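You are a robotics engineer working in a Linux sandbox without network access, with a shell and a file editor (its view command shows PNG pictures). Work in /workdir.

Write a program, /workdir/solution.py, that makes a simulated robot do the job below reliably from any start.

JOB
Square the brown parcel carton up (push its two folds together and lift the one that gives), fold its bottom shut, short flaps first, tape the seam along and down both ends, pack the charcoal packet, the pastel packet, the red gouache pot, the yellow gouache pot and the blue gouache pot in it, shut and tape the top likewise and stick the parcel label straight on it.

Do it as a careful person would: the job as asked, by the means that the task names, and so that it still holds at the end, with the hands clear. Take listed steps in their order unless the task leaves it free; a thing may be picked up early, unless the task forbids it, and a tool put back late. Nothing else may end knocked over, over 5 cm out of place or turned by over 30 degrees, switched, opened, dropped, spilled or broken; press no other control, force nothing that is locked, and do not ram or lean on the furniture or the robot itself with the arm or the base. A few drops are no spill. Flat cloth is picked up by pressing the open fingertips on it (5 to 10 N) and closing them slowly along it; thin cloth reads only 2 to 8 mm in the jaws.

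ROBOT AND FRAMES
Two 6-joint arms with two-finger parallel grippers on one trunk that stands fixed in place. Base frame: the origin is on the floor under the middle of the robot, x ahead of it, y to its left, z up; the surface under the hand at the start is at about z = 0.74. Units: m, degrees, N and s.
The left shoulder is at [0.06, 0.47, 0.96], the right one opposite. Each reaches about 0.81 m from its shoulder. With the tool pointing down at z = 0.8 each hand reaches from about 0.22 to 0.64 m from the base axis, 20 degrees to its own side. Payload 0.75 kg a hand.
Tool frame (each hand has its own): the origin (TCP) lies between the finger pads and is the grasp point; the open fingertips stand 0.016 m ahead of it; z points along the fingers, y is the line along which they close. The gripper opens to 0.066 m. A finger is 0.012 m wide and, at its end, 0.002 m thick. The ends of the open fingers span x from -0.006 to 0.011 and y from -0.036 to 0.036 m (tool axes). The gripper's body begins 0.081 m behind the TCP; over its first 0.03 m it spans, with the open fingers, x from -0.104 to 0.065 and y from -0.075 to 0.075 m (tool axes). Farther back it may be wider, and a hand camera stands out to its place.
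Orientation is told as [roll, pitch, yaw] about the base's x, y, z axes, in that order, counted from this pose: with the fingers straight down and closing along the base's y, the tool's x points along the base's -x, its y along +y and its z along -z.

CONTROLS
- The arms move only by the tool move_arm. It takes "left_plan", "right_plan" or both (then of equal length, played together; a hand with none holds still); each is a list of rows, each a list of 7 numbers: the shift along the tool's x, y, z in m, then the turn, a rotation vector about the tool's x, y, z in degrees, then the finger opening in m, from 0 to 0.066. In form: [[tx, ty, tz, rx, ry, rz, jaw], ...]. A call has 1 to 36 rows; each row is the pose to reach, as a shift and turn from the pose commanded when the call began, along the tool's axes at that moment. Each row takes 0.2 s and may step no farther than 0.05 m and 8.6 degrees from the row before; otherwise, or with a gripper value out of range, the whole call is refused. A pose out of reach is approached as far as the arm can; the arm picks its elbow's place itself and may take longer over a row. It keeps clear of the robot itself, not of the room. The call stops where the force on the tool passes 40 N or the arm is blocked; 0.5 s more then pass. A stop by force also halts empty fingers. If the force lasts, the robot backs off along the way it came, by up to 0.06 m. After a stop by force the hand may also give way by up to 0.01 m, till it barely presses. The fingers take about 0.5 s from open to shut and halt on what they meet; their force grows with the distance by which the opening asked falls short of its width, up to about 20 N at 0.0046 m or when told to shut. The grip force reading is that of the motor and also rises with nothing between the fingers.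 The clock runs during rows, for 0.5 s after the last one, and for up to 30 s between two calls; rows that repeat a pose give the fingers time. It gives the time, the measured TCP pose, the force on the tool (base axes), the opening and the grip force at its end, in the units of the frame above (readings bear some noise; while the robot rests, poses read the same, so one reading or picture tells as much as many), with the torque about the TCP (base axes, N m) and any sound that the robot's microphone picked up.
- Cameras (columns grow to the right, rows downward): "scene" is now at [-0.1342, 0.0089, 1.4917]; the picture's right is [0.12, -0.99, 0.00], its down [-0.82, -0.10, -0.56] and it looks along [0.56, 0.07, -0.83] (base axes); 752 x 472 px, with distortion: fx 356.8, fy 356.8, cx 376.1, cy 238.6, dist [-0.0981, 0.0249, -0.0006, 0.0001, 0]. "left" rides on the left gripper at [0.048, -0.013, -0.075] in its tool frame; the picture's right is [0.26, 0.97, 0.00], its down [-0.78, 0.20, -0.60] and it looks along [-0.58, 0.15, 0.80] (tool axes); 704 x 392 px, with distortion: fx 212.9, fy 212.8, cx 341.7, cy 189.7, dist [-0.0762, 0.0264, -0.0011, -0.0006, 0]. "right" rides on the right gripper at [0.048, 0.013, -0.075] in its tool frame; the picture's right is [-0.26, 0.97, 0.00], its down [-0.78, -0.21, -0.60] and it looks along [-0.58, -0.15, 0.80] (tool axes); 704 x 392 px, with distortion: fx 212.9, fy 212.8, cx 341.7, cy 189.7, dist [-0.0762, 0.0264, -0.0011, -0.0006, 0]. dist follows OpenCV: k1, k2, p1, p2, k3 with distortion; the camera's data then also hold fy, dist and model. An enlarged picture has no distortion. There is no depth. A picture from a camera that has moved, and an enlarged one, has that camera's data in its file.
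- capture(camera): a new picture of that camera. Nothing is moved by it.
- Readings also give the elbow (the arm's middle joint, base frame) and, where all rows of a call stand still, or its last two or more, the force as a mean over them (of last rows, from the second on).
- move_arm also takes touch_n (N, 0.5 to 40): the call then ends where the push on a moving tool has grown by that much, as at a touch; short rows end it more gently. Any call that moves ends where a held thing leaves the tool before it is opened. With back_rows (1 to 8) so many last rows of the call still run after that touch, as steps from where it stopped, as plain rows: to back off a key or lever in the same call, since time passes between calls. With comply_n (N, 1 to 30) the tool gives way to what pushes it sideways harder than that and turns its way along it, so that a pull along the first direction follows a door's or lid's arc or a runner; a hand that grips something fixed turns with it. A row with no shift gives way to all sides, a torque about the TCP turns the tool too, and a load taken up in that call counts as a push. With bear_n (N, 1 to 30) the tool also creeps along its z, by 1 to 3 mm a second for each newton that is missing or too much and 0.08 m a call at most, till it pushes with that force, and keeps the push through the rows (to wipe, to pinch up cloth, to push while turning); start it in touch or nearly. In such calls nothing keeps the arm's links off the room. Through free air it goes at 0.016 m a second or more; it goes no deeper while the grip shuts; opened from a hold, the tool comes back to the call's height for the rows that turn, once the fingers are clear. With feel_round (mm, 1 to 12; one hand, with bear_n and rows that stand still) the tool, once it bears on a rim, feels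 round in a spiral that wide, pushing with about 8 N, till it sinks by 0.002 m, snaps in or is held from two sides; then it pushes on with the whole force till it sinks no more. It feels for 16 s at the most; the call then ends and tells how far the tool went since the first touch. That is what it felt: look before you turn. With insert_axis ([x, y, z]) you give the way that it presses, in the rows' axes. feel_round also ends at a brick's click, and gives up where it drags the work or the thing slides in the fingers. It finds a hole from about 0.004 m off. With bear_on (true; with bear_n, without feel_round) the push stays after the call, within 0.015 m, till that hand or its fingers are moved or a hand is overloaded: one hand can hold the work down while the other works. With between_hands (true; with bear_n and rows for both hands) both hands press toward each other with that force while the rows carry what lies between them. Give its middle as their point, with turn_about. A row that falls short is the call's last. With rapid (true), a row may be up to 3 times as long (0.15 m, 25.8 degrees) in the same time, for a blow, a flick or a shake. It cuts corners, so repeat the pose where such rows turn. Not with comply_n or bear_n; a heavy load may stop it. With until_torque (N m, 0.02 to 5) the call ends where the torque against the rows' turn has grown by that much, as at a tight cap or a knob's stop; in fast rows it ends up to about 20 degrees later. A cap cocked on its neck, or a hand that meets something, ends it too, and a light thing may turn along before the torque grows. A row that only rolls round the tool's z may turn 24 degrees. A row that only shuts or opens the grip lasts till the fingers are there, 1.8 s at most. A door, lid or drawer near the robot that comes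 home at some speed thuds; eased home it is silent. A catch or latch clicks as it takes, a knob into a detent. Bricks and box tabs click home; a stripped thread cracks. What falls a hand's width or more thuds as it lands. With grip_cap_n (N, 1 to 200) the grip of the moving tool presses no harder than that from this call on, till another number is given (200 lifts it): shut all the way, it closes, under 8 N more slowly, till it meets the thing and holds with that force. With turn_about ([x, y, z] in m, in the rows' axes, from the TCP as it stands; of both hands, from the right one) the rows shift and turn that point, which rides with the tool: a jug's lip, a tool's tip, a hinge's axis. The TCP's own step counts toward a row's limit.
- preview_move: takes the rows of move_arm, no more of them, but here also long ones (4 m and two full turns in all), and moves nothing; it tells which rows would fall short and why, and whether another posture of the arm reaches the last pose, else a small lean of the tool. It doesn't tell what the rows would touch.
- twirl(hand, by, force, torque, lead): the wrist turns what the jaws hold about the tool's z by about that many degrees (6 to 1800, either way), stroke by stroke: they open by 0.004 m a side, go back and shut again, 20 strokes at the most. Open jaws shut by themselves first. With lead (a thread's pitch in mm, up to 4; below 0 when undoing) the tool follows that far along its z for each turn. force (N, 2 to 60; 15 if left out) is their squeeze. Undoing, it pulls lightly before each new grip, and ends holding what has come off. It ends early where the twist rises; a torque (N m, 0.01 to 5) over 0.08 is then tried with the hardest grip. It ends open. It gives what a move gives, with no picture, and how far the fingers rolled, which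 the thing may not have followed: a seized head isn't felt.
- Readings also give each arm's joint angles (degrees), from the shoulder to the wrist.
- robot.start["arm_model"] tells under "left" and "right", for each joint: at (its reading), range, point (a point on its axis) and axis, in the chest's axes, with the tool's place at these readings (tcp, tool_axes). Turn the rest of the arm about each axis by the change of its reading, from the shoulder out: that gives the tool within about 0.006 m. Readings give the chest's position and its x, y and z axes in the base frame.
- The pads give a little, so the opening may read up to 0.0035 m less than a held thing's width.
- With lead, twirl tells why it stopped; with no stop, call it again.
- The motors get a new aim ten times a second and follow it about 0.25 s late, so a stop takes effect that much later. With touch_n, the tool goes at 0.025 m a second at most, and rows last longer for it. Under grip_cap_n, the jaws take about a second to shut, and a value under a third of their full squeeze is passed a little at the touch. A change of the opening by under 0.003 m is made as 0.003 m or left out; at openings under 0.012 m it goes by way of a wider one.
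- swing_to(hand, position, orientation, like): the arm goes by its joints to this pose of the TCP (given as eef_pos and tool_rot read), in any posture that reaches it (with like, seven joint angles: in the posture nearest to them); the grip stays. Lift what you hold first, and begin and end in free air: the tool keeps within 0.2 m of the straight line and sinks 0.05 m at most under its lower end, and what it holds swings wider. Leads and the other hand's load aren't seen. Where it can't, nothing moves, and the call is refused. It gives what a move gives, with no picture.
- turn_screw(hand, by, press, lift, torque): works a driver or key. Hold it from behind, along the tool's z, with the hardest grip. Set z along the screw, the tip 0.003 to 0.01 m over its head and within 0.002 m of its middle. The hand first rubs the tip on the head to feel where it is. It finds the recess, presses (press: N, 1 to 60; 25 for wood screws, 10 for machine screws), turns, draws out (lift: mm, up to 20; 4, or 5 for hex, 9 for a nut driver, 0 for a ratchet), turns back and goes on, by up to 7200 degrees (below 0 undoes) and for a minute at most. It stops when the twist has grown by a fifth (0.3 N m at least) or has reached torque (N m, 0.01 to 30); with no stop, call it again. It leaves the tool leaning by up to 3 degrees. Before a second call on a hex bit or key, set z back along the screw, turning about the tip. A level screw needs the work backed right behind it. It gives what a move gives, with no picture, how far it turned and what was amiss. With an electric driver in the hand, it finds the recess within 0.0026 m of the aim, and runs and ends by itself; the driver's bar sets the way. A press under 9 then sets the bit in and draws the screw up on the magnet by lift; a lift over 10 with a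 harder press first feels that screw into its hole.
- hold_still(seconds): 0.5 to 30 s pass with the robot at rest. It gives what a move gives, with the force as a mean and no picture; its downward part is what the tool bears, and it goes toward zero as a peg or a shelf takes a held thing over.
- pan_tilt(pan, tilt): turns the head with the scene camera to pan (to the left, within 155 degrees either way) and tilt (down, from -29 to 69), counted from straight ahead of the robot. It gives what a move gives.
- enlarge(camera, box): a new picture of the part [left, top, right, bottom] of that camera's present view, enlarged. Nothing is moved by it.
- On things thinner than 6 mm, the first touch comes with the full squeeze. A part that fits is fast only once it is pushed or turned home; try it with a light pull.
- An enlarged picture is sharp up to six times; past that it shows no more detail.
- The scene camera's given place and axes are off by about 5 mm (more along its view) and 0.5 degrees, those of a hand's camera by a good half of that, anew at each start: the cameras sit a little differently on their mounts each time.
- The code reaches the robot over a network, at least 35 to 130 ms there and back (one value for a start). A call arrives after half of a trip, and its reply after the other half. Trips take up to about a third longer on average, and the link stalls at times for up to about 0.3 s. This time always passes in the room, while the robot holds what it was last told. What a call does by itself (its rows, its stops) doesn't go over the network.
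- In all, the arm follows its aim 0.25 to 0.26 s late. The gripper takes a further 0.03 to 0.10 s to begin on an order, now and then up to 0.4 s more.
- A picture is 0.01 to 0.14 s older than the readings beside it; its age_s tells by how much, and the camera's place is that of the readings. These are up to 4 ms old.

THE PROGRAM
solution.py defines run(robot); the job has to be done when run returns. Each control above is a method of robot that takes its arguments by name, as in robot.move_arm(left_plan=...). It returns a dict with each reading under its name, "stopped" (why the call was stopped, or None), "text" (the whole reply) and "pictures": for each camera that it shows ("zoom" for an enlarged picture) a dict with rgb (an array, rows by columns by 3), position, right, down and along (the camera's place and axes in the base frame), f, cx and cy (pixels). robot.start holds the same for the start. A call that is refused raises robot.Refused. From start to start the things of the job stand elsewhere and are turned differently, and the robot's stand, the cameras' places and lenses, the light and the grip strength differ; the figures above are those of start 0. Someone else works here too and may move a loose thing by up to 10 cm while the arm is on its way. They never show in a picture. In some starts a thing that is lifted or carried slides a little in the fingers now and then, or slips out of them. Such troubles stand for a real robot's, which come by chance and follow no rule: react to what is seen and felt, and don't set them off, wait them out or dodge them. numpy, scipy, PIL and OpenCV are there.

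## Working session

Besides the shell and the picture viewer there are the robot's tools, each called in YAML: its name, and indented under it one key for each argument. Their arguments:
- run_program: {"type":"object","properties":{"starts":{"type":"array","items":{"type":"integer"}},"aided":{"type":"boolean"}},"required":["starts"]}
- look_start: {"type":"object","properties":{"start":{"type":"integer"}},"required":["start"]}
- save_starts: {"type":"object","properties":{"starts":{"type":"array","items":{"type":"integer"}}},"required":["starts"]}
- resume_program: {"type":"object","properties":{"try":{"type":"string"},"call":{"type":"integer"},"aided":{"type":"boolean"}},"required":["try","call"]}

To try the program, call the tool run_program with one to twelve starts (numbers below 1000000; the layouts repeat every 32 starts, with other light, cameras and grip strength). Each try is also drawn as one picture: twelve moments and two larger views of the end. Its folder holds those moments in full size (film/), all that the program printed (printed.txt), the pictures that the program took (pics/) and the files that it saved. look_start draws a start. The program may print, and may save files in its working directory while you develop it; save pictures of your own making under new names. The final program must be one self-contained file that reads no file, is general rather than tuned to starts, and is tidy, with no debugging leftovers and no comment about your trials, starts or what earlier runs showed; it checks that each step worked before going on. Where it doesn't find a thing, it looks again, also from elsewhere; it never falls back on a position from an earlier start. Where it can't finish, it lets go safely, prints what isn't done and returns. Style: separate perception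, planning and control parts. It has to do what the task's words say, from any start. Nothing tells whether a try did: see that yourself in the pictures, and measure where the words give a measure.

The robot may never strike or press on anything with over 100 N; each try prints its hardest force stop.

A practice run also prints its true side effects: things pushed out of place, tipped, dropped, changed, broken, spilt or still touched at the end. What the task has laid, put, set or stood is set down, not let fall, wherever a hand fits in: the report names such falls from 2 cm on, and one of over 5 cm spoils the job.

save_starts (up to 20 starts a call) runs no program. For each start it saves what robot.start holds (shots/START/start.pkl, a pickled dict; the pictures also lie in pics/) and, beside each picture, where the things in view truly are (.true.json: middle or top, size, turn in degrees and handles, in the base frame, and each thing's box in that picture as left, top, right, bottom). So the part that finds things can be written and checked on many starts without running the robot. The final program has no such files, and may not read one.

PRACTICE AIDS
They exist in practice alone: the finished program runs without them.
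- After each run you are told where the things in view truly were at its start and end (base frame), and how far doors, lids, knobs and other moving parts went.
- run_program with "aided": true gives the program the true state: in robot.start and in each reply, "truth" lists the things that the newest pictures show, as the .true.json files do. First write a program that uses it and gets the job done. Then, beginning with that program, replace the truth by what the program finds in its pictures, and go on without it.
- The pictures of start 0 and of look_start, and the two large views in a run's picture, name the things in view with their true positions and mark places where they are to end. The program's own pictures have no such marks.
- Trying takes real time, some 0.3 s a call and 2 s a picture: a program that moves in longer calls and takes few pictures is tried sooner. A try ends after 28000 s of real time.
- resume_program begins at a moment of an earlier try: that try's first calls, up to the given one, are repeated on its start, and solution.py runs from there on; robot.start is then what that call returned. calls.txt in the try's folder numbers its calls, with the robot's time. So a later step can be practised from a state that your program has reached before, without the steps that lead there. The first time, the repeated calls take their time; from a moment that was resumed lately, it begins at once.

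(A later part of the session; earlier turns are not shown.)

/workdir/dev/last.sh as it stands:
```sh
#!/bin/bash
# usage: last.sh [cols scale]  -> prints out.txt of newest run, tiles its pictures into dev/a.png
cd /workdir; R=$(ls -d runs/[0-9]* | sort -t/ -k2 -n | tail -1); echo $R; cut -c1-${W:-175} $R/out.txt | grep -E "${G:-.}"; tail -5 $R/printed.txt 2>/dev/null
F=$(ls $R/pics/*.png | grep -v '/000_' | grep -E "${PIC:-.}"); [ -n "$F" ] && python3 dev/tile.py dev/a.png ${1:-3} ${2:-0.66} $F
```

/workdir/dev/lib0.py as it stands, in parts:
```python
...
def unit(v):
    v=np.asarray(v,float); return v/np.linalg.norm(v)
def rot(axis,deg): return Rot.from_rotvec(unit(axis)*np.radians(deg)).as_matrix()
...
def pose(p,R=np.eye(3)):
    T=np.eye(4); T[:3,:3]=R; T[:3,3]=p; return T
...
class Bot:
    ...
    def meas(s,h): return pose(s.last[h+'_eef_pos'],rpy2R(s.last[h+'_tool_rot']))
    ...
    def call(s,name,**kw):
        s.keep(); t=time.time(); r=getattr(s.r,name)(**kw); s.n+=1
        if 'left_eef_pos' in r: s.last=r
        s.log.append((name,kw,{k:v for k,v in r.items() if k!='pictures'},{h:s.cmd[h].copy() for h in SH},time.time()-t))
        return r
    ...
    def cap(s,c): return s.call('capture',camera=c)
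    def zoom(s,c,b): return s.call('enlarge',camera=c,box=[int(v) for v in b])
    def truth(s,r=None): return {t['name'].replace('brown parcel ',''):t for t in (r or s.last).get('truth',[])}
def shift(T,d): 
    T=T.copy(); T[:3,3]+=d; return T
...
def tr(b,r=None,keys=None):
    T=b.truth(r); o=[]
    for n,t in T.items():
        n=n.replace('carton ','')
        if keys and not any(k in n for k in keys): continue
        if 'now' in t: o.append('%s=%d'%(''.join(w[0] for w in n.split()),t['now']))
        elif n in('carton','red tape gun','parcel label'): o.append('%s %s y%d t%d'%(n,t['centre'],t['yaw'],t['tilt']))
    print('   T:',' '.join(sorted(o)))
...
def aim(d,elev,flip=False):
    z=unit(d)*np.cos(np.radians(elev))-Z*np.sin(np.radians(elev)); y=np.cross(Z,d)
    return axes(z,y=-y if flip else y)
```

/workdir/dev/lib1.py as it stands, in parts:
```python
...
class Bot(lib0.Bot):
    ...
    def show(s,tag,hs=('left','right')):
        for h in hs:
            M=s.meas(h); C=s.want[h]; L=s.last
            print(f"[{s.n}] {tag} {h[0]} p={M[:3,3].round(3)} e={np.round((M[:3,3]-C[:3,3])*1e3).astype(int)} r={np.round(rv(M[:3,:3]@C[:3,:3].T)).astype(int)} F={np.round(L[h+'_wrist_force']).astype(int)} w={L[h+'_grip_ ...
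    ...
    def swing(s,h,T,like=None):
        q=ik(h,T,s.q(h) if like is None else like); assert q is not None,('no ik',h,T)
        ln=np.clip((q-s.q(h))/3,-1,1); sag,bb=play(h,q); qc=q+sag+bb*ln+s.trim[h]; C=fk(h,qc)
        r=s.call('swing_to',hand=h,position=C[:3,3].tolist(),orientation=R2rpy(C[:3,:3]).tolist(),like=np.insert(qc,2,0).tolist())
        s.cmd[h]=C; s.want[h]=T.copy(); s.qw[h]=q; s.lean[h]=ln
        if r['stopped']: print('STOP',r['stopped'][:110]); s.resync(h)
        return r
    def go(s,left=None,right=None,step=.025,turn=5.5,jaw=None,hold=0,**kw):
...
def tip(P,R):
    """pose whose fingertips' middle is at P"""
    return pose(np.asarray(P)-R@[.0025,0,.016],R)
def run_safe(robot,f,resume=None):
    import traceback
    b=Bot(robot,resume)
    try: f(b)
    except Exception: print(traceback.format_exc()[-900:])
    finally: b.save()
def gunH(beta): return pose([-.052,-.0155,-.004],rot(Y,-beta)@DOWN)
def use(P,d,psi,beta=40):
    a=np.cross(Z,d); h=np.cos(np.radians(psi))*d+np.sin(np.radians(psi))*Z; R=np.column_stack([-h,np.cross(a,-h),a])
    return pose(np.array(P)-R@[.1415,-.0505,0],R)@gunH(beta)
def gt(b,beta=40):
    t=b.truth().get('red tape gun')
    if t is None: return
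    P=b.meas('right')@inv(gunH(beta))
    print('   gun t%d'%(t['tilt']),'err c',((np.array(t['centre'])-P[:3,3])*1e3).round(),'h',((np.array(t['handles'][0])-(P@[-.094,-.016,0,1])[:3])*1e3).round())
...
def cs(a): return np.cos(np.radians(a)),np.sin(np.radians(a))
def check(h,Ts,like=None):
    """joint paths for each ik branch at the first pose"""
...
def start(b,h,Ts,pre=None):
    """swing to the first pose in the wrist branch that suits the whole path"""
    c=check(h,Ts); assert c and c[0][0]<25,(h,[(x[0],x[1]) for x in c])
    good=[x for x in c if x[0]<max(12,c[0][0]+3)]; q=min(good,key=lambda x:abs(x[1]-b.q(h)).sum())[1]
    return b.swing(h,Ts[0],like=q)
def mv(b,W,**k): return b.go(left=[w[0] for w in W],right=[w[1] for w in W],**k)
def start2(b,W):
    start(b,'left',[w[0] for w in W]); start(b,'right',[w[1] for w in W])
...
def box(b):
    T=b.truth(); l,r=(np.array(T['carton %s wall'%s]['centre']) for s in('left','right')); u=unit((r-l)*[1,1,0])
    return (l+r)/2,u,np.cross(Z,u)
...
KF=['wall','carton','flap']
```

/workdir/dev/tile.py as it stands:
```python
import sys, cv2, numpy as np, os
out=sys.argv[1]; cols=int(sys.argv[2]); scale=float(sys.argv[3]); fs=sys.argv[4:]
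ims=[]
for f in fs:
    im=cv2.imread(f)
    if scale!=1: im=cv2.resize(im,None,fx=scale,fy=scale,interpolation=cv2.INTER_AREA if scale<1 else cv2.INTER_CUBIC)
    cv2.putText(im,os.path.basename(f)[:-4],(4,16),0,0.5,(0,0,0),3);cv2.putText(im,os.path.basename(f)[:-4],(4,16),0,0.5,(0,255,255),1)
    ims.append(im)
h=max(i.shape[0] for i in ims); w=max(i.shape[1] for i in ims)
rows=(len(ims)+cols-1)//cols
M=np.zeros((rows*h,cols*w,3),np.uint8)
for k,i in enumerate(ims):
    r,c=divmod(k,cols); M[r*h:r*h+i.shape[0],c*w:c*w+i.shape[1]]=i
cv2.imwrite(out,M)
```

View /workdir/dev/a.png

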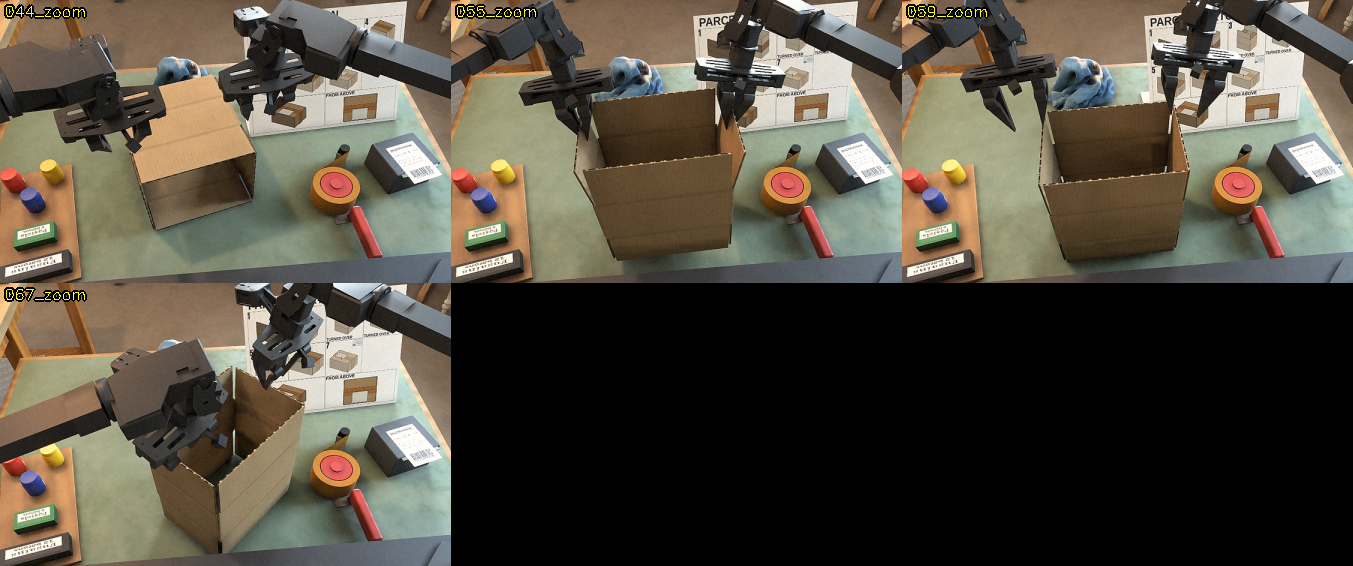

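```bash
cd /workdir
cat >> dev/lib1.py <<'E'
def touch(P,n,R,jaw):
    """fingertips' middle over P, nearest fingertip corner on the plane (P, outward normal n)"""
    C=np.array([[x,y,0] for x in(-.0085,.0085) for y in(-jaw/2-.003,jaw/2+.003)])@R.T
    return tip(P-n*(C@n).min(),R)
def onflap(H,d,phi,r,R,jaw,deep=0):
    c,s=cs(phi); n=s*Z-c*d; return touch(H+r*(s*d+c*Z)+(.002-deep)*n,n,R,jaw)
E
cat > solution.py <<'E'
import sys; sys.path.insert(0,'/workdir/dev')
from lib1 import *
def main(b):
    c,u,a=box(b)
    def short(phi,r=.05): return [onflap(c+.047*Z+s*.122*u,-s*u,phi,r,aim(-s*u,np.interp(phi,[60,130],[60,72])),.04) for s in(-1,1)]
    up=lambda W,h:[shift(T,h*Z) for T in W]
    W=[up(short(-20),.08),short(-20)]+[short(p) for p in range(-10,131,10)]
    start2(b,W); mv(b,W[1:2],jaw=dict(left=.04,right=.04))
    for ps in(range(-10,51,10),range(60,91,10),range(100,131,10)):
        mv(b,[short(p) for p in ps]); b.show('s%d'%ps[-1]); tr(b,keys=KF)
    b.zoom('scene',[230,60,510,320])
    b.call('hold_still',seconds=5)
    mv(b,[short(p) for p in range(120,59,-15)]+[up(short(60),.05)]); tr(b,keys=KF)
    b.zoom('scene',[230,60,510,320]); b.call('hold_still',seconds=10); tr(b,keys=KF)
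def run(robot): run_safe(robot,main,(23,48))
E
```

```text
(no output)
```

resume_program:
  try: "023_start3"
  call: 48
  aided: true

```text
start 3: the program ran to its end; ended at 154 s after 11 calls; force stops 0; side effects: none; picture: runs/024_start3/film.png
truly, at the start (base frame, m): brown parcel carton middle [0.348, 0.133, 0.742], turned -85.0 degrees; charcoal packet middle [0.249, 0.374, 0.76], turned 102.0 degrees; brown parcel carton inside top [0.303, 0.129, 0.828], turned -85.0 degrees; pastel packet middle [0.332, 0.392, 0.759], turned 102.0 degrees; red gouache pot middle [0.484, 0.471, 0.774], turned 102.0 degrees; yellow gouache pot middle [0.503, 0.383, 0.774], turned 102.0 degrees; blue gouache pot middle [0.42, 0.411, 0.774], turned 102.0 degrees; parcel label middle [0.424, -0.48, 0.815], turned -74.0 degrees; label feeder middle [0.449, -0.473, 0.777], turned -74.0 degrees; red tape gun middle [0.353, -0.305, 0.769], turned 6.0 degrees; parcel goods board middle [0.371, 0.4, 0.744], turned 102.0 degrees; brown parcel carton left top flap middle [0.434, 0.176, 0.749], turned to 0.0 degrees (shut 90.0, open 0.0); carton leaflet middle [0.718, -0.321, 0.873], turned -86.0 degrees; small canvas middle [0.63, 0.72, 0.869], turned -3.0 degrees; brown parcel carton left wall middle [0.345, 0.168, 0.749], turned to 2.0 degrees (shut 90.0, open 0.0); brown parcel carton front top flap middle [0.441, 0.141, 0.742], turned to 0.0 degrees (shut 90.0, open 0.0)
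truly, at the end (base frame, m): brown parcel carton middle [0.292, -0.099, 0.876], turned -46.0 degrees; charcoal packet middle [0.249, 0.374, 0.76], turned 102.0 degrees; brown parcel carton inside top [0.354, -0.038, 0.921], turned -46.0 degrees; pastel packet middle [0.332, 0.392, 0.759], turned 102.0 degrees; red gouache pot middle [0.484, 0.471, 0.774], turned 102.0 degrees; yellow gouache pot middle [0.503, 0.383, 0.774], turned 102.0 degrees; blue gouache pot middle [0.42, 0.411, 0.774], turned 102.0 degrees; parcel label middle [0.424, -0.48, 0.815], turned -74.0 degrees; brown parcel carton left bottom flap middle [0.298, 0.02, 0.937], turned to 71.3 degrees (shut 90.0, open 0.0); brown parcel carton right bottom flap middle [0.411, -0.096, 0.938], turned to 69.4 degrees (shut 90.0, open 0.0); brown parcel carton front bottom flap middle [0.293, -0.098, 0.97], turned to 1.1 degrees (shut 90.0, open 0.0); brown parcel carton back bottom flap middle [0.416, 0.023, 0.97], turned to -0.7 degrees (shut 90.0, open 0.0); brown parcel carton left wall middle [0.269, 0.049, 0.876], turned to 90.2 degrees (shut 90.0, open 0.0); brown parcel carton right wall middle [0.439, -0.125, 0.876], turned to 90.2 degrees (shut 90.0, open 0.0); brown parcel carton back wall middle [0.416, 0.023, 0.876], turned to 89.8 degrees (shut 90.0, open 0.0); brown parcel carton left top flap middle [0.269, 0.049, 0.787], turned to -0.0 degrees (shut 90.0, open 0.0)
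truly, parts that move: brown parcel carton left top flap turns from 90 (shut) to 0 (open) degrees: 0 at the start, 0 to 0 on the way, -0 at the end; brown parcel carton left wall turns from 90 (shut) to 0 (open) degrees: 2 at the start, 2 to 92 on the way, 90.2 at the end; brown parcel carton front top flap turns from 90 (shut) to 0 (open) degrees: 0 at the start, 0 to 0 on the way, 0 at the end; brown parcel carton back bottom flap turns from 90 (shut) to 0 (open) degrees: -0.7 at the start, -0.7 to -0.7 on the way, -0.7 at the end; brown parcel carton right bottom flap turns from 90 (shut) to 0 (open) degrees: 0.2 at the start, -11.1 to 118.6 on the way, 69.4 at the end; brown parcel carton left bottom flap turns from 90 (shut) to 0 (open) degrees: 0.3 at the start, -7.6 to 121.1 on the way, 71.3 at the end; brown parcel carton back wall turns from 90 (shut) to 0 (open) degrees: 90 at the start, 88 to 92.1 on the way, 89.8 at the end; brown parcel carton right wall turns from 90 (shut) to 0 (open) degrees: 90 at the start, 87.9 to 92 on the way, 90.2 at the end
```

```bash
cd /workdir; W=220 dev/last.sh 3 0.6
```

```text
runs/024_start3
[52] s50 l p=[0.284 0.03  0.974] e=[-4  0  1] r=[0 0 0] F=[-8 13  2] w=40.9 g=0 q=[ 67  11  98 -15  44  29] 
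[52] s50 r p=[ 0.423 -0.109  0.975] e=[ 7 -7  2] r=[ 0 -1 -1] F=[18  4  4] w=41.3 g=1 q=[  34   34   60   29   90 -101] 
   T: bbf=0 bw=89 carton [0.292, -0.1, 0.876] y-46 t90 fbf=1 lbf=46 ltf=0 lw=90 rbf=39 rw=90
[53] s90 l p=[0.296 0.017 0.95 ] e=[-2 -1  6] r=[0 0 0] F=[-8 14  2] w=40.9 g=0 q=[ 66  17  92 -11  48  25] 
[53] s90 r p=[ 0.41  -0.096  0.952] e=[ 5 -4  7] r=[ 0 -1 -1] F=[15  7  6] w=41.3 g=0 q=[ 38  33  65  25  84 -99] 
   T: bbf=0 bw=89 carton [0.293, -0.1, 0.876] y-46 t90 fbf=1 lbf=83 ltf=0 lw=90 rbf=74 rw=90
[54] s130 l p=[0.298 0.018 0.92 ] e=[ 2 -3  6] r=[-1  0  0] F=[-4  8  3] w=40.9 g=0 q=[64 22 89 -7 51 22] 
[54] s130 r p=[ 0.405 -0.091  0.921] e=[-2  3  7] r=[1 0 0] F=[2 4 8] w=41.3 g=0 q=[ 41  34  68  19  79 -98] 
   T: bbf=0 bw=89 carton [0.293, -0.1, 0.876] y-46 t90 fbf=1 lbf=121 ltf=0 lw=90 rbf=116 rw=90
   T: bbf=0 bw=89 carton [0.292, -0.099, 0.876] y-46 t90 fbf=1 lbf=71 ltf=0 lw=90 rbf=69 rw=90
   T: bbf=0 bw=89 carton [0.292, -0.099, 0.876] y-46 t90 fbf=1 lbf=71 ltf=0 lw=90 rbf=69 rw=90
```

View /workdir/dev/a.png

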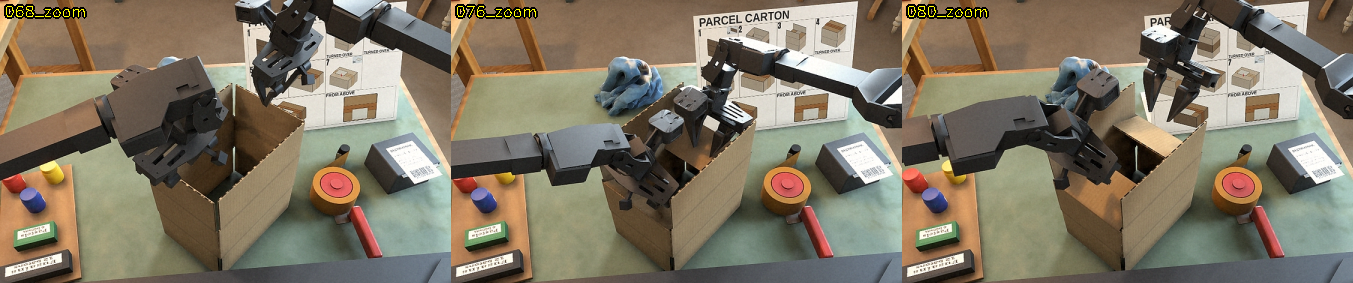

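```bash
cd /workdir
cat runs/011_start3/solution.py | head -20
cat > solution.py <<'E'
import sys; sys.path.insert(0,'/workdir/dev')
from lib1 import *
def main(b):
    c,u,a=box(b); H=c+.051*Z; b.mem['box']=(c,u,a)
    RL=aim(unit(u-.25*a),52)
    def long(phi,r=.055,deep=0): return [onflap(H+.087*a-.02*u,-a,phi,r,RL,0,deep),onflap(H-.087*a+.02*u,a,phi,r,aim(a,55),.04,deep)]
    up=lambda W,h:[shift(T,h*Z) for T in W]
    W=[up(long(-25),.07),long(-25)]+[long(p) for p in range(-10,91,10)]
    mv(b,[up([b.want['left'],b.want['right']],.04)],jaw=dict(left=0,right=.04))
    start2(b,W); mv(b,W[1:2]); tr(b,keys=KF)
    for ps in(range(-10,51,10),range(60,91,10)):
        mv(b,[long(p) for p in ps]); b.show('s%d'%ps[-1]); tr(b,keys=KF)
    mv(b,[long(90,deep=.006)]); b.show('deep'); tr(b,keys=KF)
    b.zoom('scene',[230,60,510,320])
    R=aim(u,52); P=H+.002*Z
    b.go(left=[touch(P-.06*u+.03*a-.002*Z,Z,R,0),touch(P-.06*u-.002*Z,Z,R,0)],step=.012); tr(b,keys=KF)
    b.go(jaw=dict(left=.06),hold=3); b.go(left=touch(P-.06*u-.008*Z,Z,R,0)); b.show('astride'); tr(b,keys=KF)
    b.go(right=shift(b.want['right'],.06*Z)); tr(b,keys=KF); b.zoom('scene',[230,60,510,320])
    t=b.truth()['red tape gun']; G=pose(t['centre'],rot(Z,t['yaw'])); b.mem['gun']=G; T=G@gunH(25)
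    start(b,'right',[shift(T,.17*Z),T]); b.go(right=shift(T,.05*Z),jaw=dict(right=.05)); b.go(right=T,step=.015)
    b.go(jaw=dict(right=0),hold=5,grip_cap_n=200); b.show('grip',['right'])
    b.go(right=[shift(T,.03*Z),shift(G@gunH(40),.08*Z),shift(G@gunH(40),.2*Z)],step=.02); b.zoom('scene',[300,60,600,320]); gt(b); tr(b,keys=KF)
def run(robot): run_safe(robot,main,(24,59))
E
```

```text
import sys; sys.path.insert(0,'/workdir/dev')
from lib1 import *
def gt(b,G):
    t=b.truth()['red tape gun']; P=b.meas('right')@G
    print('   gun',t['centre'],'y%d t%d'%(t['yaw'],t['tilt']),'err c',((np.array(t['centre'])-P[:3,3])*1e3).round(),'h',((np.array(t['handles'][0])-(P@[-.094,-.016,0,1])[:3])*1e3).round())
def main(b):
    g=b.truth()['red tape gun']; G0=pose(g['centre'],rot(Z,g['yaw']))
    beta=25
    H=pose([-.052,-.0155,-.004],rot(Y,-beta)@DOWN); G=inv(H); T=G0@H; b.mem['G']=G
    b.swing('right',shift(T,.09*Z)); b.go(right=T,jaw={'right':.05}); b.show('at',['right'])
    b.grip('right',0); b.show('shut',['right']); gt(b,G); b.cap('right')
    b.go(right=shift(T,.06*Z),step=.012); b.show('lift',['right']); gt(b,G); b.zoom('scene',[400,130,600,310])
    b.go(right=shift(T,.16*Z)); gt(b,G)
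    d=unit([-.6,.8,0]); a=np.cross(Z,d)
    def use(P,psi):
        h=np.cos(np.radians(psi))*d+np.sin(np.radians(psi))*Z; R=np.column_stack([-h,np.cross(a,-h),a])
        return pose(np.array(P)-R@[.1415,-.0505,0],R)@H
    b.go(right=use([.42,-.08,.82],70)); b.show('use',['right']); gt(b,G); b.cap('scene'); b.cap('right')
def run(robot): run_safe(robot,main)
```

resume_program:
  try: "024_start3"
  call: 59
  aided: true

```text
start 3: the program ran to its end; ended at 171 s after 13 calls; force stops 3, the hardest at 40 N; side effects: wj carton front bottom is still touched; wj carton back bottom is still touched; picture: runs/025_start3/film.png
truly, at the start (base frame, m): brown parcel carton middle [0.348, 0.133, 0.742], turned -85.0 degrees; charcoal packet middle [0.249, 0.374, 0.76], turned 102.0 degrees; brown parcel carton inside top [0.303, 0.129, 0.828], turned -85.0 degrees; pastel packet middle [0.332, 0.392, 0.759], turned 102.0 degrees; red gouache pot middle [0.484, 0.471, 0.774], turned 102.0 degrees; yellow gouache pot middle [0.503, 0.383, 0.774], turned 102.0 degrees; blue gouache pot middle [0.42, 0.411, 0.774], turned 102.0 degrees; parcel label middle [0.424, -0.48, 0.815], turned -74.0 degrees; label feeder middle [0.449, -0.473, 0.777], turned -74.0 degrees; red tape gun middle [0.353, -0.305, 0.769], turned 6.0 degrees; parcel goods board middle [0.371, 0.4, 0.744], turned 102.0 degrees; brown parcel carton left top flap middle [0.434, 0.176, 0.749], turned to 0.0 degrees (shut 90.0, open 0.0); carton leaflet middle [0.718, -0.321, 0.873], turned -86.0 degrees; small canvas middle [0.63, 0.72, 0.869], turned -3.0 degrees; brown parcel carton left wall middle [0.345, 0.168, 0.749], turned to 2.0 degrees (shut 90.0, open 0.0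); brown parcel carton front top flap middle [0.441, 0.141, 0.742], turned to 0.0 degrees (shut 90.0, open 0.0)
truly, at the end (base frame, m): brown parcel carton middle [0.366, -0.1, 0.877], turned -23.0 degrees; charcoal packet middle [0.249, 0.374, 0.76], turned 102.0 degrees; brown parcel carton inside top [0.4, -0.021, 0.922], turned -23.0 degrees; pastel packet middle [0.332, 0.392, 0.759], turned 102.0 degrees; red gouache pot middle [0.484, 0.471, 0.774], turned 102.0 degrees; yellow gouache pot middle [0.503, 0.383, 0.774], turned 102.0 degrees; blue gouache pot middle [0.42, 0.411, 0.774], turned 102.0 degrees; parcel label middle [0.424, -0.48, 0.815], turned -74.0 degrees; brown parcel carton back bottom flap middle [0.433, 0.055, 0.971], turned to 6.2 degrees (shut 90.0, open 0.0); brown parcel carton front bottom flap middle [0.367, -0.098, 0.971], turned to 3.7 degrees (shut 90.0, open 0.0); brown parcel carton back wall middle [0.434, 0.059, 0.877], turned to 90.3 degrees (shut 90.0, open 0.0); brown parcel carton left bottom flap middle [0.326, 0.011, 0.938], turned to 71.1 degrees (shut 90.0, open 0.0); brown parcel carton right bottom flap middle [0.475, -0.052, 0.938], turned to 69.8 degrees (shut 90.0, open 0.0); brown parcel carton left wall middle [0.288, 0.027, 0.877], turned to 89.7 degrees (shut 90.0, open 0.0); brown parcel carton back top flap middle [0.434, 0.059, 0.783], turned to 1.0 degrees (shut 90.0, open 0.0); brown parcel carton right wall middle [0.512, -0.068, 0.876], turned to 89.7 degrees (shut 90.0, open 0.0)
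truly, parts that move: brown parcel carton left top flap turns from 90 (shut) to 0 (open) degrees: 0 at the start, 0 to 0 on the way, -0 at the end; brown parcel carton left wall turns from 90 (shut) to 0 (open) degrees: 2 at the start, 2 to 90.8 on the way, 89.7 at the end; brown parcel carton front top flap turns from 90 (shut) to 0 (open) degrees: 0 at the start, -8.7 to 3.7 on the way, 3.7 at the end; brown parcel carton right bottom flap turns from 90 (shut) to 0 (open) degrees: -0.5 at the start, -0.5 to 118.6 on the way, 69.8 at the end; brown parcel carton left bottom flap turns from 90 (shut) to 0 (open) degrees: -0.5 at the start, -0.5 to 121.1 on the way, 71.1 at the end; brown parcel carton front bottom flap turns from 90 (shut) to 0 (open) degrees: 1.1 at the start, 1.1 to 6.7 on the way, 3.7 at the end; brown parcel carton right wall turns from 90 (shut) to 0 (open) degrees: 90.8 at the start, 89.7 to 90.8 on the way, 89.7 at the end; brown parcel carton back bottom flap turns from 90 (shut) to 0 (open) degrees: -0.7 at the start, -0.7 to 7.3 on the way, 6.2 at the end
```

```bash
cd /workdir; W=220 dev/last.sh 3 0.6
```

```text
runs/025_start3
   T: bbf=0 btf=1 bw=89 carton [0.292, -0.099, 0.876] y-46 t90 fbf=1 lbf=71 lw=90 rbf=69 rw=90
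[64] s50 l p=[0.428 0.063 0.993] e=[57 45 11] r=[ 0 -2  7] F=[18 30 14] w=0.0 g=4 q=[ 47  15  91   4  35 -10] 
[64] s50 r p=[ 0.321 -0.098  0.973] e=[-9 -9 -6] r=[-2  1  1] F=[-25 -31   4] w=40.9 g=0 q=[ 58   2 110 -13  36  21] 
   T: bbf=7 bw=90 carton [0.333, -0.097, 0.876] y-39 t90 fbf=6 ftf=-8 lbf=71 lw=90 rbf=69 rw=90
STOP stopped in row 3 (left hand): the force on the tool passed its limit at 40 N (the readings are from after the stop); the commanded pose is now the mea
[65] s90 l p=[0.437 0.067 0.993] e=[0 0 0] r=[0 0 0] F=[-3  5 -2] w=0.0 g=0 q=[46 15 91  4 34 -9] S
[65] s90 r p=[ 0.324 -0.096  0.96 ] e=[0 0 0] r=[0 0 0] F=[ 0  2 -2] w=41.3 g=0 q=[ 58   4 110 -13  35  20] S
   T: bbf=7 bw=90 carton [0.343, -0.097, 0.876] y-38 t90 fbf=4 ftf=-1 lbf=71 lw=90 rbf=69 rw=90
STOP stopped in row 5 (left hand): the force on the tool passed its limit at 40 N (the readings are from after the stop); the commanded pose is now the mea
[66] deep l p=[0.446 0.073 0.992] e=[0 0 0] r=[0 0 0] F=[-2  5 -2] w=0.0 g=0 q=[46 15 94  2 29 -7] S
[66] deep r p=[ 0.329 -0.091  0.952] e=[0 0 0] r=[0 0 0] F=[ 3  5 -2] w=41.3 g=0 q=[ 58   6 110 -14  33  21] S
   T: bbf=7 bw=90 carton [0.355, -0.094, 0.876] y-37 t90 fbf=2 ftf=-1 lbf=71 lw=90 rbf=69 rw=90
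STOP stopped in row 12 (left hand): the arm was blocked (hand on something outside); the commanded pose is now the measured one
   T: bbf=7 bw=90 carton [0.357, -0.094, 0.876] y-26 t90 fbf=2 ftf=0 lbf=71 lw=90 rbf=69 rw=90
STOP stopped in row 5 (left hand): the force on the tool passed its limit at 40 N (the readings are from after the stop); the commanded pose is now the mea
[70] astride l p=[0.434 0.108 0.992] e=[0 0 0] r=[0 0 0] F=[ 3 -1  2] w=59.5 g=0 q=[ 48   9 102 -25  29  31] S
[70] astride r p=[ 0.328 -0.102  0.947] e=[ -1 -12  -5] r=[-3  0  1] F=[-1 -2  0] w=40.9 g=0 q=[ 58   6 111 -14  35  19] S
   T: bbf=7 bw=90 carton [0.357, -0.1, 0.876] y-26 t90 fbf=2 ftf=3 lbf=71 lw=90 rbf=70 rw=90
   T: bbf=6 btf=1 bw=90 carton [0.366, -0.1, 0.877] y-23 t90 fbf=3 lbf=71 lw=89 rbf=69 rw=89
Traceback (most recent call last):
  File "/workdir/dev/lib1.py", line 79, in run_safe
    try: f(b)
         ~^^^
  File "solution.py", line 19, in main
    t=b.truth()['red tape gun']; G=pose(t['centre'],rot(Z,t['yaw'])); b.mem['gun']=G; T=G@gunH(25)
      ~~~~~~~~~^^^^^^^^^^^^^^^^
KeyError: 'red tape gun'
```

View /workdir/dev/a.png

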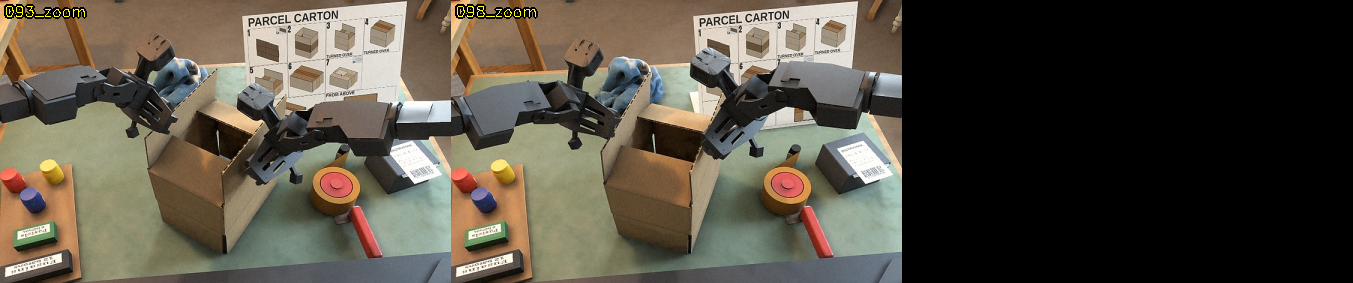

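```bash
cd /workdir
cat > solution.py <<'E'
import sys; sys.path.insert(0,'/workdir/dev')
from lib1 import *
def main(b):
    c,u,a=box(b); KF=['bottom flap']
    def short(phi,r=.05): return [onflap(c+.047*Z+s*.122*u,-s*u,phi,r,aim(-s*u,np.interp(phi,[60,150],[65,88]),True),.04) for s in(-1,1)]
    up=lambda W,h:[shift(T,h*Z) for T in W]
    W=[up(short(50),.08),short(50)]+[short(p) for p in range(60,171,10)]
    mv(b,[up([b.want['left'],b.want['right']],.04)])
    start2(b,W); mv(b,W[1:2],jaw=dict(left=.04,right=.04))
    for ps in(range(60,131,10),[140,150],[160,170]):
        r=mv(b,[short(p) for p in ps]); b.show('s%d'%ps[-1]); tr(b,keys=KF)
        if r['stopped'] or (b.meas('left')-b.want['left'])[2,3]>.012: break
    b.zoom('scene',[230,60,510,320])
    b.call('hold_still',seconds=10)
    mv(b,[short(p) for p in range(ps[-1],59,-15)]+[up(short(60),.05)]); tr(b,keys=KF)
    b.zoom('scene',[230,60,510,320])
def run(robot): run_safe(robot,main,(24,59))
E
```

```text
(no output)
```

resume_program:
  try: "024_start3"
  call: 59
  aided: true

```text
start 3: the program ran to its end; ended at 180 s after 11 calls; force stops 0; side effects: none; picture: runs/026_start3/film.png
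truly, at the start (base frame, m): brown parcel carton middle [0.348, 0.133, 0.742], turned -85.0 degrees; charcoal packet middle [0.249, 0.374, 0.76], turned 102.0 degrees; brown parcel carton inside top [0.303, 0.129, 0.828], turned -85.0 degrees; pastel packet middle [0.332, 0.392, 0.759], turned 102.0 degrees; red gouache pot middle [0.484, 0.471, 0.774], turned 102.0 degrees; yellow gouache pot middle [0.503, 0.383, 0.774], turned 102.0 degrees; blue gouache pot middle [0.42, 0.411, 0.774], turned 102.0 degrees; parcel label middle [0.424, -0.48, 0.815], turned -74.0 degrees; label feeder middle [0.449, -0.473, 0.777], turned -74.0 degrees; red tape gun middle [0.353, -0.305, 0.769], turned 6.0 degrees; parcel goods board middle [0.371, 0.4, 0.744], turned 102.0 degrees; brown parcel carton left top flap middle [0.434, 0.176, 0.749], turned to 0.0 degrees (shut 90.0, open 0.0); carton leaflet middle [0.718, -0.321, 0.873], turned -86.0 degrees; small canvas middle [0.63, 0.72, 0.869], turned -3.0 degrees; brown parcel carton left wall middle [0.345, 0.168, 0.749], turned to 2.0 degrees (shut 90.0, open 0.0); brown parcel carton front top flap middle [0.441, 0.141, 0.742], turned to 0.0 degrees (shut 90.0, open 0.0)
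truly, at the end (base frame, m): brown parcel carton middle [0.292, -0.098, 0.876], turned -46.0 degrees; charcoal packet middle [0.249, 0.374, 0.76], turned 102.0 degrees; brown parcel carton inside top [0.354, -0.037, 0.921], turned -46.0 degrees; pastel packet middle [0.332, 0.392, 0.759], turned 102.0 degrees; red gouache pot middle [0.484, 0.471, 0.774], turned 102.0 degrees; yellow gouache pot middle [0.503, 0.383, 0.774], turned 102.0 degrees; blue gouache pot middle [0.42, 0.411, 0.774], turned 102.0 degrees; parcel label middle [0.424, -0.48, 0.815], turned -74.0 degrees; brown parcel carton left bottom flap middle [0.299, 0.019, 0.919], turned to 95.5 degrees (shut 90.0, open 0.0); brown parcel carton right bottom flap middle [0.409, -0.094, 0.919], turned to 95.7 degrees (shut 90.0, open 0.0); brown parcel carton front bottom flap middle [0.293, -0.097, 0.97], turned to 1.1 degrees (shut 90.0, open 0.0); brown parcel carton back bottom flap middle [0.417, 0.024, 0.97], turned to -0.7 degrees (shut 90.0, open 0.0); brown parcel carton left wall middle [0.269, 0.05, 0.876], turned to 90.1 degrees (shut 90.0, open 0.0); brown parcel carton right wall middle [0.439, -0.124, 0.876], turned to 90.1 degrees (shut 90.0, open 0.0); brown parcel carton back wall middle [0.416, 0.024, 0.876], turned to 89.9 degrees (shut 90.0, open 0.0); brown parcel carton left top flap middle [0.269, 0.05, 0.787], turned to -0.0 degrees (shut 90.0, open 0.0)
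truly, parts that move: brown parcel carton left top flap turns from 90 (shut) to 0 (open) degrees: 0 at the start, 0 to 0 on the way, -0 at the end; brown parcel carton left wall turns from 90 (shut) to 0 (open) degrees: 2 at the start, 2 to 90.3 on the way, 90.1 at the end; brown parcel carton front top flap turns from 90 (shut) to 0 (open) degrees: 0 at the start, 0 to 0 on the way, 0 at the end; brown parcel carton left bottom flap turns from 90 (shut) to 0 (open) degrees: 71.3 at the start, 71.3 to 157.2 on the way, 95.5 at the end; brown parcel carton right bottom flap turns from 90 (shut) to 0 (open) degrees: 69.4 at the start, 69.4 to 157.2 on the way, 95.7 at the end; brown parcel carton front bottom flap turns from 90 (shut) to 0 (open) degrees: 1.1 at the start, 1.1 to 1.1 on the way, 1.1 at the end; brown parcel carton back bottom flap turns from 90 (shut) to 0 (open) degrees: -0.7 at the start, -0.7 to -0.7 on the way, -0.7 at the end; brown parcel carton right wall turns from 90 (shut) to 0 (open) degrees: 90.2 at the start, 90.1 to 90.3 on the way, 90.1 at the end
```

```bash
cd /workdir; W=220 dev/last.sh 3 0.6
```

```text
runs/026_start3
[64] s130 l p=[0.297 0.02  0.918] e=[ 1 -1  5] r=[-1  0  0] F=[-6 11  2] w=41.3 g=0 q=[  63   28   78   -2   66 -162] 
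[64] s130 r p=[ 0.411 -0.096  0.92 ] e=[-1  1  7] r=[1 0 0] F=[2 2 9] w=40.9 g=0 q=[44 34 68  8 78 88] 
   T: bbf=0 fbf=1 lbf=121 rbf=118
[65] s150 l p=[0.293 0.026 0.906] e=[ 3 -2  5] r=[-1 -1  0] F=[-6 10  0] w=40.9 g=0 q=[  63   30   76   -1   71 -163] 
[65] s150 r p=[ 0.414 -0.099  0.905] e=[-4  4  4] r=[1 0 0] F=[0 5 6] w=41.3 g=0 q=[45 34 69  3 76 90] 
   T: fbf=1 lbf=138 rbf=139
[66] s170 l p=[0.284 0.035 0.896] e=[ 4 -3  4] r=[-1  0  0] F=[ 12 -18   1] w=40.9 g=0 q=[  63   29   81   -1   68 -163] 
[66] s170 r p=[ 0.422 -0.108  0.896] e=[-6  6  4] r=[1 0 1] F=[0 6 8] w=41.3 g=0 q=[44 35 70  2 75 88] 
   T: fbf=1 lbf=157 rbf=157
   T: bbf=0 fbf=1 lbf=95 rbf=95
```

```bash
cd /workdir
cat > solution.py <<'E'
import sys; sys.path.insert(0,'/workdir/dev')
from lib1 import *
def main(b):
    c,u,a=box(b); H=c+.051*Z; b.mem['box']=(c,u,a); KF=['bottom flap','carton']
    RL=aim(unit(u-.25*a),52)
    def long(phi,r=.055,deep=0): return [onflap(H+.087*a-.02*u,-a,phi,r,RL,0,deep),onflap(H-.087*a+.02*u,a,phi,r,aim(a,55),.04,deep)]
    up=lambda W,h:[shift(T,h*Z) for T in W]
    W=[up(long(-25),.07),long(-25)]+[long(p) for p in range(-10,91,10)]
    mv(b,[up([b.want['left'],b.want['right']],.05)],jaw=dict(left=0,right=.04))
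    start2(b,W); mv(b,W[1:2]); tr(b,keys=KF)
    for ps in(range(-10,51,10),range(60,91,10)):
        assert not mv(b,[long(p) for p in ps])['stopped']; b.show('s%d'%ps[-1]); tr(b,keys=KF)
    mv(b,[long(90,deep=.006)]); b.show('deep'); tr(b,keys=KF)
    b.zoom('scene',[230,60,510,320])
    R=aim(u,52); P=H+.002*Z
    b.go(left=[touch(P-.06*u+.03*a-.002*Z,Z,R,0),touch(P-.06*u-.002*Z,Z,R,0)],step=.012); tr(b,keys=KF)
    b.go(jaw=dict(left=.06),hold=3); b.go(left=touch(P-.06*u-.008*Z,Z,R,0)); b.show('astride'); tr(b,keys=KF)
    b.go(right=shift(b.want['right'],.06*Z)); tr(b,keys=KF)
    G=pose([.353,-.305,.769],rot(Z,6)); b.mem['gun']=G; T=G@gunH(25)
    start(b,'right',[shift(T,.17*Z),T]); b.go(right=shift(T,.05*Z),jaw=dict(right=.05)); b.go(right=T,step=.015); b.zoom('scene',[230,60,510,320])
    b.go(jaw=dict(right=0),hold=5,grip_cap_n=200); b.show('grip',['right'])
    b.go(right=[shift(T,.03*Z),shift(G@gunH(40),.08*Z),shift(G@gunH(40),.2*Z)],step=.02); b.zoom('scene',[300,60,600,320]); gt(b); tr(b,keys=KF)
def run(robot): run_safe(robot,main,(26,70))
E
```

```text
(no output)
```

resume_program:
  try: "026_start3"
  call: 70
  aided: true

```text
start 3: the program ran to its end; ended at 197 s after 12 calls; force stops 0; side effects: wj carton back bottom is still touched; wj carton front bottom is still touched; picture: runs/027_start3/film.png
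truly, at the start (base frame, m): brown parcel carton middle [0.348, 0.133, 0.742], turned -85.0 degrees; charcoal packet middle [0.249, 0.374, 0.76], turned 102.0 degrees; brown parcel carton inside top [0.303, 0.129, 0.828], turned -85.0 degrees; pastel packet middle [0.332, 0.392, 0.759], turned 102.0 degrees; red gouache pot middle [0.484, 0.471, 0.774], turned 102.0 degrees; yellow gouache pot middle [0.503, 0.383, 0.774], turned 102.0 degrees; blue gouache pot middle [0.42, 0.411, 0.774], turned 102.0 degrees; parcel label middle [0.424, -0.48, 0.815], turned -74.0 degrees; label feeder middle [0.449, -0.473, 0.777], turned -74.0 degrees; red tape gun middle [0.353, -0.305, 0.769], turned 6.0 degrees; parcel goods board middle [0.371, 0.4, 0.744], turned 102.0 degrees; brown parcel carton left top flap middle [0.434, 0.176, 0.749], turned to 0.0 degrees (shut 90.0, open 0.0); carton leaflet middle [0.718, -0.321, 0.873], turned -86.0 degrees; small canvas middle [0.63, 0.72, 0.869], turned -3.0 degrees; brown parcel carton left wall middle [0.345, 0.168, 0.749], turned to 2.0 degrees (shut 90.0, open 0.0); brown parcel carton front top flap middle [0.441, 0.141, 0.742], turned to 0.0 degrees (shut 90.0, open 0.0)
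truly, at the end (base frame, m): brown parcel carton middle [0.307, -0.107, 0.876], turned -37.0 degrees; charcoal packet middle [0.249, 0.374, 0.76], turned 102.0 degrees; brown parcel carton inside top [0.359, -0.037, 0.921], turned -37.0 degrees; pastel packet middle [0.332, 0.392, 0.759], turned 102.0 degrees; red gouache pot middle [0.484, 0.471, 0.774], turned 102.0 degrees; yellow gouache pot middle [0.503, 0.383, 0.774], turned 102.0 degrees; blue gouache pot middle [0.42, 0.411, 0.774], turned 102.0 degrees; parcel label middle [0.424, -0.48, 0.815], turned -74.0 degrees; brown parcel carton left bottom flap middle [0.295, 0.013, 0.919], turned to 95.5 degrees (shut 90.0, open 0.0); brown parcel carton front bottom flap middle [0.333, -0.072, 0.927], turned to 90.0 degrees (shut 90.0, open 0.0); brown parcel carton back bottom flap middle [0.381, 0.001, 0.928], turned to 89.1 degrees (shut 90.0, open 0.0); brown parcel carton left wall middle [0.26, 0.038, 0.876], turned to 91.9 degrees (shut 90.0, open 0.0); brown parcel carton right bottom flap middle [0.419, -0.084, 0.919], turned to 95.7 degrees (shut 90.0, open 0.0); brown parcel carton back wall middle [0.407, 0.036, 0.876], turned to 88.1 degrees (shut 90.0, open 0.0); brown parcel carton right wall middle [0.455, -0.109, 0.876], turned to 91.9 degrees (shut 90.0, open 0.0); brown parcel carton left top flap middle [0.26, 0.038, 0.787], turned to -0.0 degrees (shut 90.0, open 0.0)
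truly, parts that move: brown parcel carton left top flap turns from 90 (shut) to 0 (open) degrees: 0 at the start, 0 to 0 on the way, -0 at the end; brown parcel carton left wall turns from 90 (shut) to 0 (open) degrees: 2 at the start, 2 to 92.1 on the way, 91.9 at the end; brown parcel carton front top flap turns from 90 (shut) to 0 (open) degrees: 0 at the start, 0 to 3.6 on the way, 1.8 at the end; brown parcel carton left bottom flap turns from 90 (shut) to 0 (open) degrees: 71.3 at the start, 71.3 to 157.2 on the way, 95.5 at the end; brown parcel carton right bottom flap turns from 90 (shut) to 0 (open) degrees: 69.4 at the start, 69.4 to 157.2 on the way, 95.7 at the end; brown parcel carton front bottom flap turns from 90 (shut) to 0 (open) degrees: 1.1 at the start, 1.1 to 90.3 on the way, 90 at the end; brown parcel carton back bottom flap turns from 90 (shut) to 0 (open) degrees: -0.7 at the start, -0.7 to 89.1 on the way, 89.1 at the end; brown parcel carton right wall turns from 90 (shut) to 0 (open) degrees: 90.2 at the start, 87.8 to 92.1 on the way, 91.9 at the end
```

```bash
cd /workdir; W=220 dev/last.sh 2 0.8
```

```text
runs/027_start3
   T: bbf=0 carton [0.292, -0.098, 0.876] y-46 t90 fbf=1 lbf=95 rbf=95
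[75] s50 l p=[0.388 0.03  0.986] e=[16 11  5] r=[ 0 -1  1] F=[9 6 7] w=0.0 g=5 q=[ 52  16  92   5  34 -10] 
[75] s50 r p=[ 0.326 -0.089  0.98 ] e=[-4 -1  1] r=[-1  0  1] F=[-11 -13   1] w=41.3 g=0 q=[ 58   3 109 -14  35  22] 
   T: bbf=31 carton [0.306, -0.106, 0.876] y-38 t90 fbf=44 lbf=95 rbf=95
[76] s90 l p=[0.371 0.012 0.959] e=[12  6 11] r=[-1 -2  1] F=[ 6  0 10] w=0.0 g=4 q=[55 18 94  3 29 -7] 
[76] s90 r p=[ 0.337 -0.076  0.955] e=[-3  2  7] r=[1 0 0] F=[-3  0 11] w=41.3 g=1 q=[ 58   7 109 -15  29  25] 
   T: bbf=79 carton [0.307, -0.106, 0.876] y-38 t90 fbf=81 lbf=95 rbf=95
[77] deep l p=[0.369 0.01  0.954] e=[10  4 12] r=[-1 -2  0] F=[ 6  0 10] w=0.0 g=4 q=[56 18 95  4 28 -7] 
[77] deep r p=[ 0.338 -0.076  0.95 ] e=[-2  2  8] r=[1 0 0] F=[-3  1 12] w=40.9 g=0 q=[ 58   8 109 -16  28  25] 
   T: bbf=85 carton [0.307, -0.106, 0.876] y-38 t90 fbf=87 lbf=95 rbf=95
   T: bbf=87 carton [0.307, -0.107, 0.876] y-37 t90 fbf=89 lbf=95 rbf=95
[81] astride l p=[0.309 0.011 0.948] e=[ 3 -1  8] r=[ 0 -1  0] F=[ 3 -1  9] w=60.2 g=1 q=[ 66  15 101 -27  30  40] 
[81] astride r p=[ 0.339 -0.076  0.948] e=[-1  2  6] r=[ 1 -1  0] F=[-2  0  9] w=40.9 g=0 q=[ 58   8 110 -16  28  25] 
   T: bbf=88 carton [0.308, -0.105, 0.876] y-37 t90 fbf=90 lbf=95 rbf=95
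   T: bbf=89 carton [0.307, -0.107, 0.876] y-37 t90 fbf=90 lbf=95 rbf=95
Traceback (most recent call last):
  File "/workdir/dev/lib1.py", line 79, in run_safe
    try: f(b)
         ~^^^
  File "solution.py", line 20, in main
    start(b,'right',[shift(T,.17*Z),T]); b.go(right=shift(T,.05*Z),jaw=dict(right=.05)); b.go(right=T,step=.015); b.zoom('scene',[230,60,510,320])
    ~~~~~^^^^^^^^^^^^^^^^^^^^^^^^^^^^^^
  File "/workdir/dev/lib1.py", line 116, in start
    c=check(h,Ts); assert c and c[0][0]<25,(h,[(x[0],x[1]) for x in c])
                          ^^^^^^^^^^^^^^^^
AssertionError: ('right', [(np.float64(37.52609825822674), array([  40.4266,  -21.4832,  140.3581,  159.088 ,  -42.0198, -132.3047])), (np.float64(37.52609825822675), array([ 40.4266, -21.4832, 140.3581, -20.912 ,  42.01
```

View /workdir/dev/a.png

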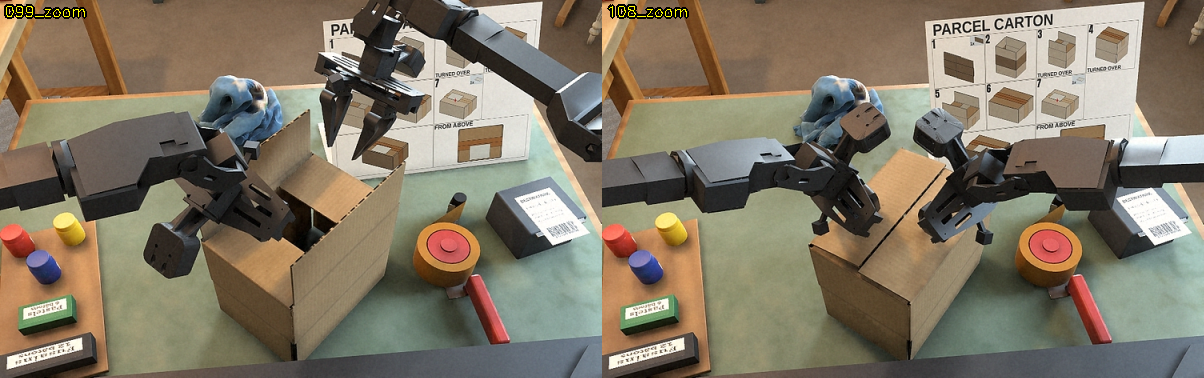

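```bash
cd /workdir
cat > solution.py <<'E'
import sys; sys.path.insert(0,'/workdir/dev')
from lib1 import *
def main(b):
    c,u,a=box(b); KF=['bottom flap','carton']; top=c+.053*Z
    G=pose([.353,-.305,.769],rot(Z,6)); b.mem['gun']=G; T=G@gunH(25)
    b.go(left=touch(top-.06*u-.014*Z,Z,aim(u,52),0))
    b.swing('right',shift(T,.09*Z)); b.go(right=T,step=.015,jaw=dict(right=.05))
    b.go(jaw=dict(right=0),hold=5,grip_cap_n=200); b.show('grip',['right'])
    b.go(right=[shift(T,.03*Z),shift(T,.1*Z)],step=.02); b.zoom('scene',[300,60,600,320]); gt(b); tr(b,keys=KF)
    g=lambda x,z,h:use(top+x*u+z*Z,-u,h)
    W=[g(.19,-.05,125),g(.15,-.06,125),g(.130,-.06,125),g(.130,-.03,125),g(.130,0,120),g(.128,.004,115),g(.122,.006,110),g(.08,.004,95),g(.02,.004,85)]
    print([(x[0],x[1]) for x in check('right',W)])
    start(b,'right',W); b.go(right=W[1]); b.show('near',['right']); gt(b); b.zoom('scene',[300,60,600,320])
    b.go(right=W[2],step=.008,hold=2); b.show('wall',['right']); gt(b); tr(b,keys=KF)
    b.go(right=W[3:5],step=.008); b.show('up',['right']); gt(b); tr(b,keys=KF); b.cap('right')
    b.go(right=W[5:8],step=.008,turn=3); b.show('over',['right']); gt(b); tr(b,keys=KF)
    b.go(right=W[8:],step=.008,turn=3); b.show('top',['right']); gt(b); tr(b,keys=KF); b.zoom('scene',[270,60,570,320]); b.cap('right'); b.cap('left')
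    print(list(b.truth()))
def run(robot): run_safe(robot,main,(27,82))
E
```

```text
(no output)
```

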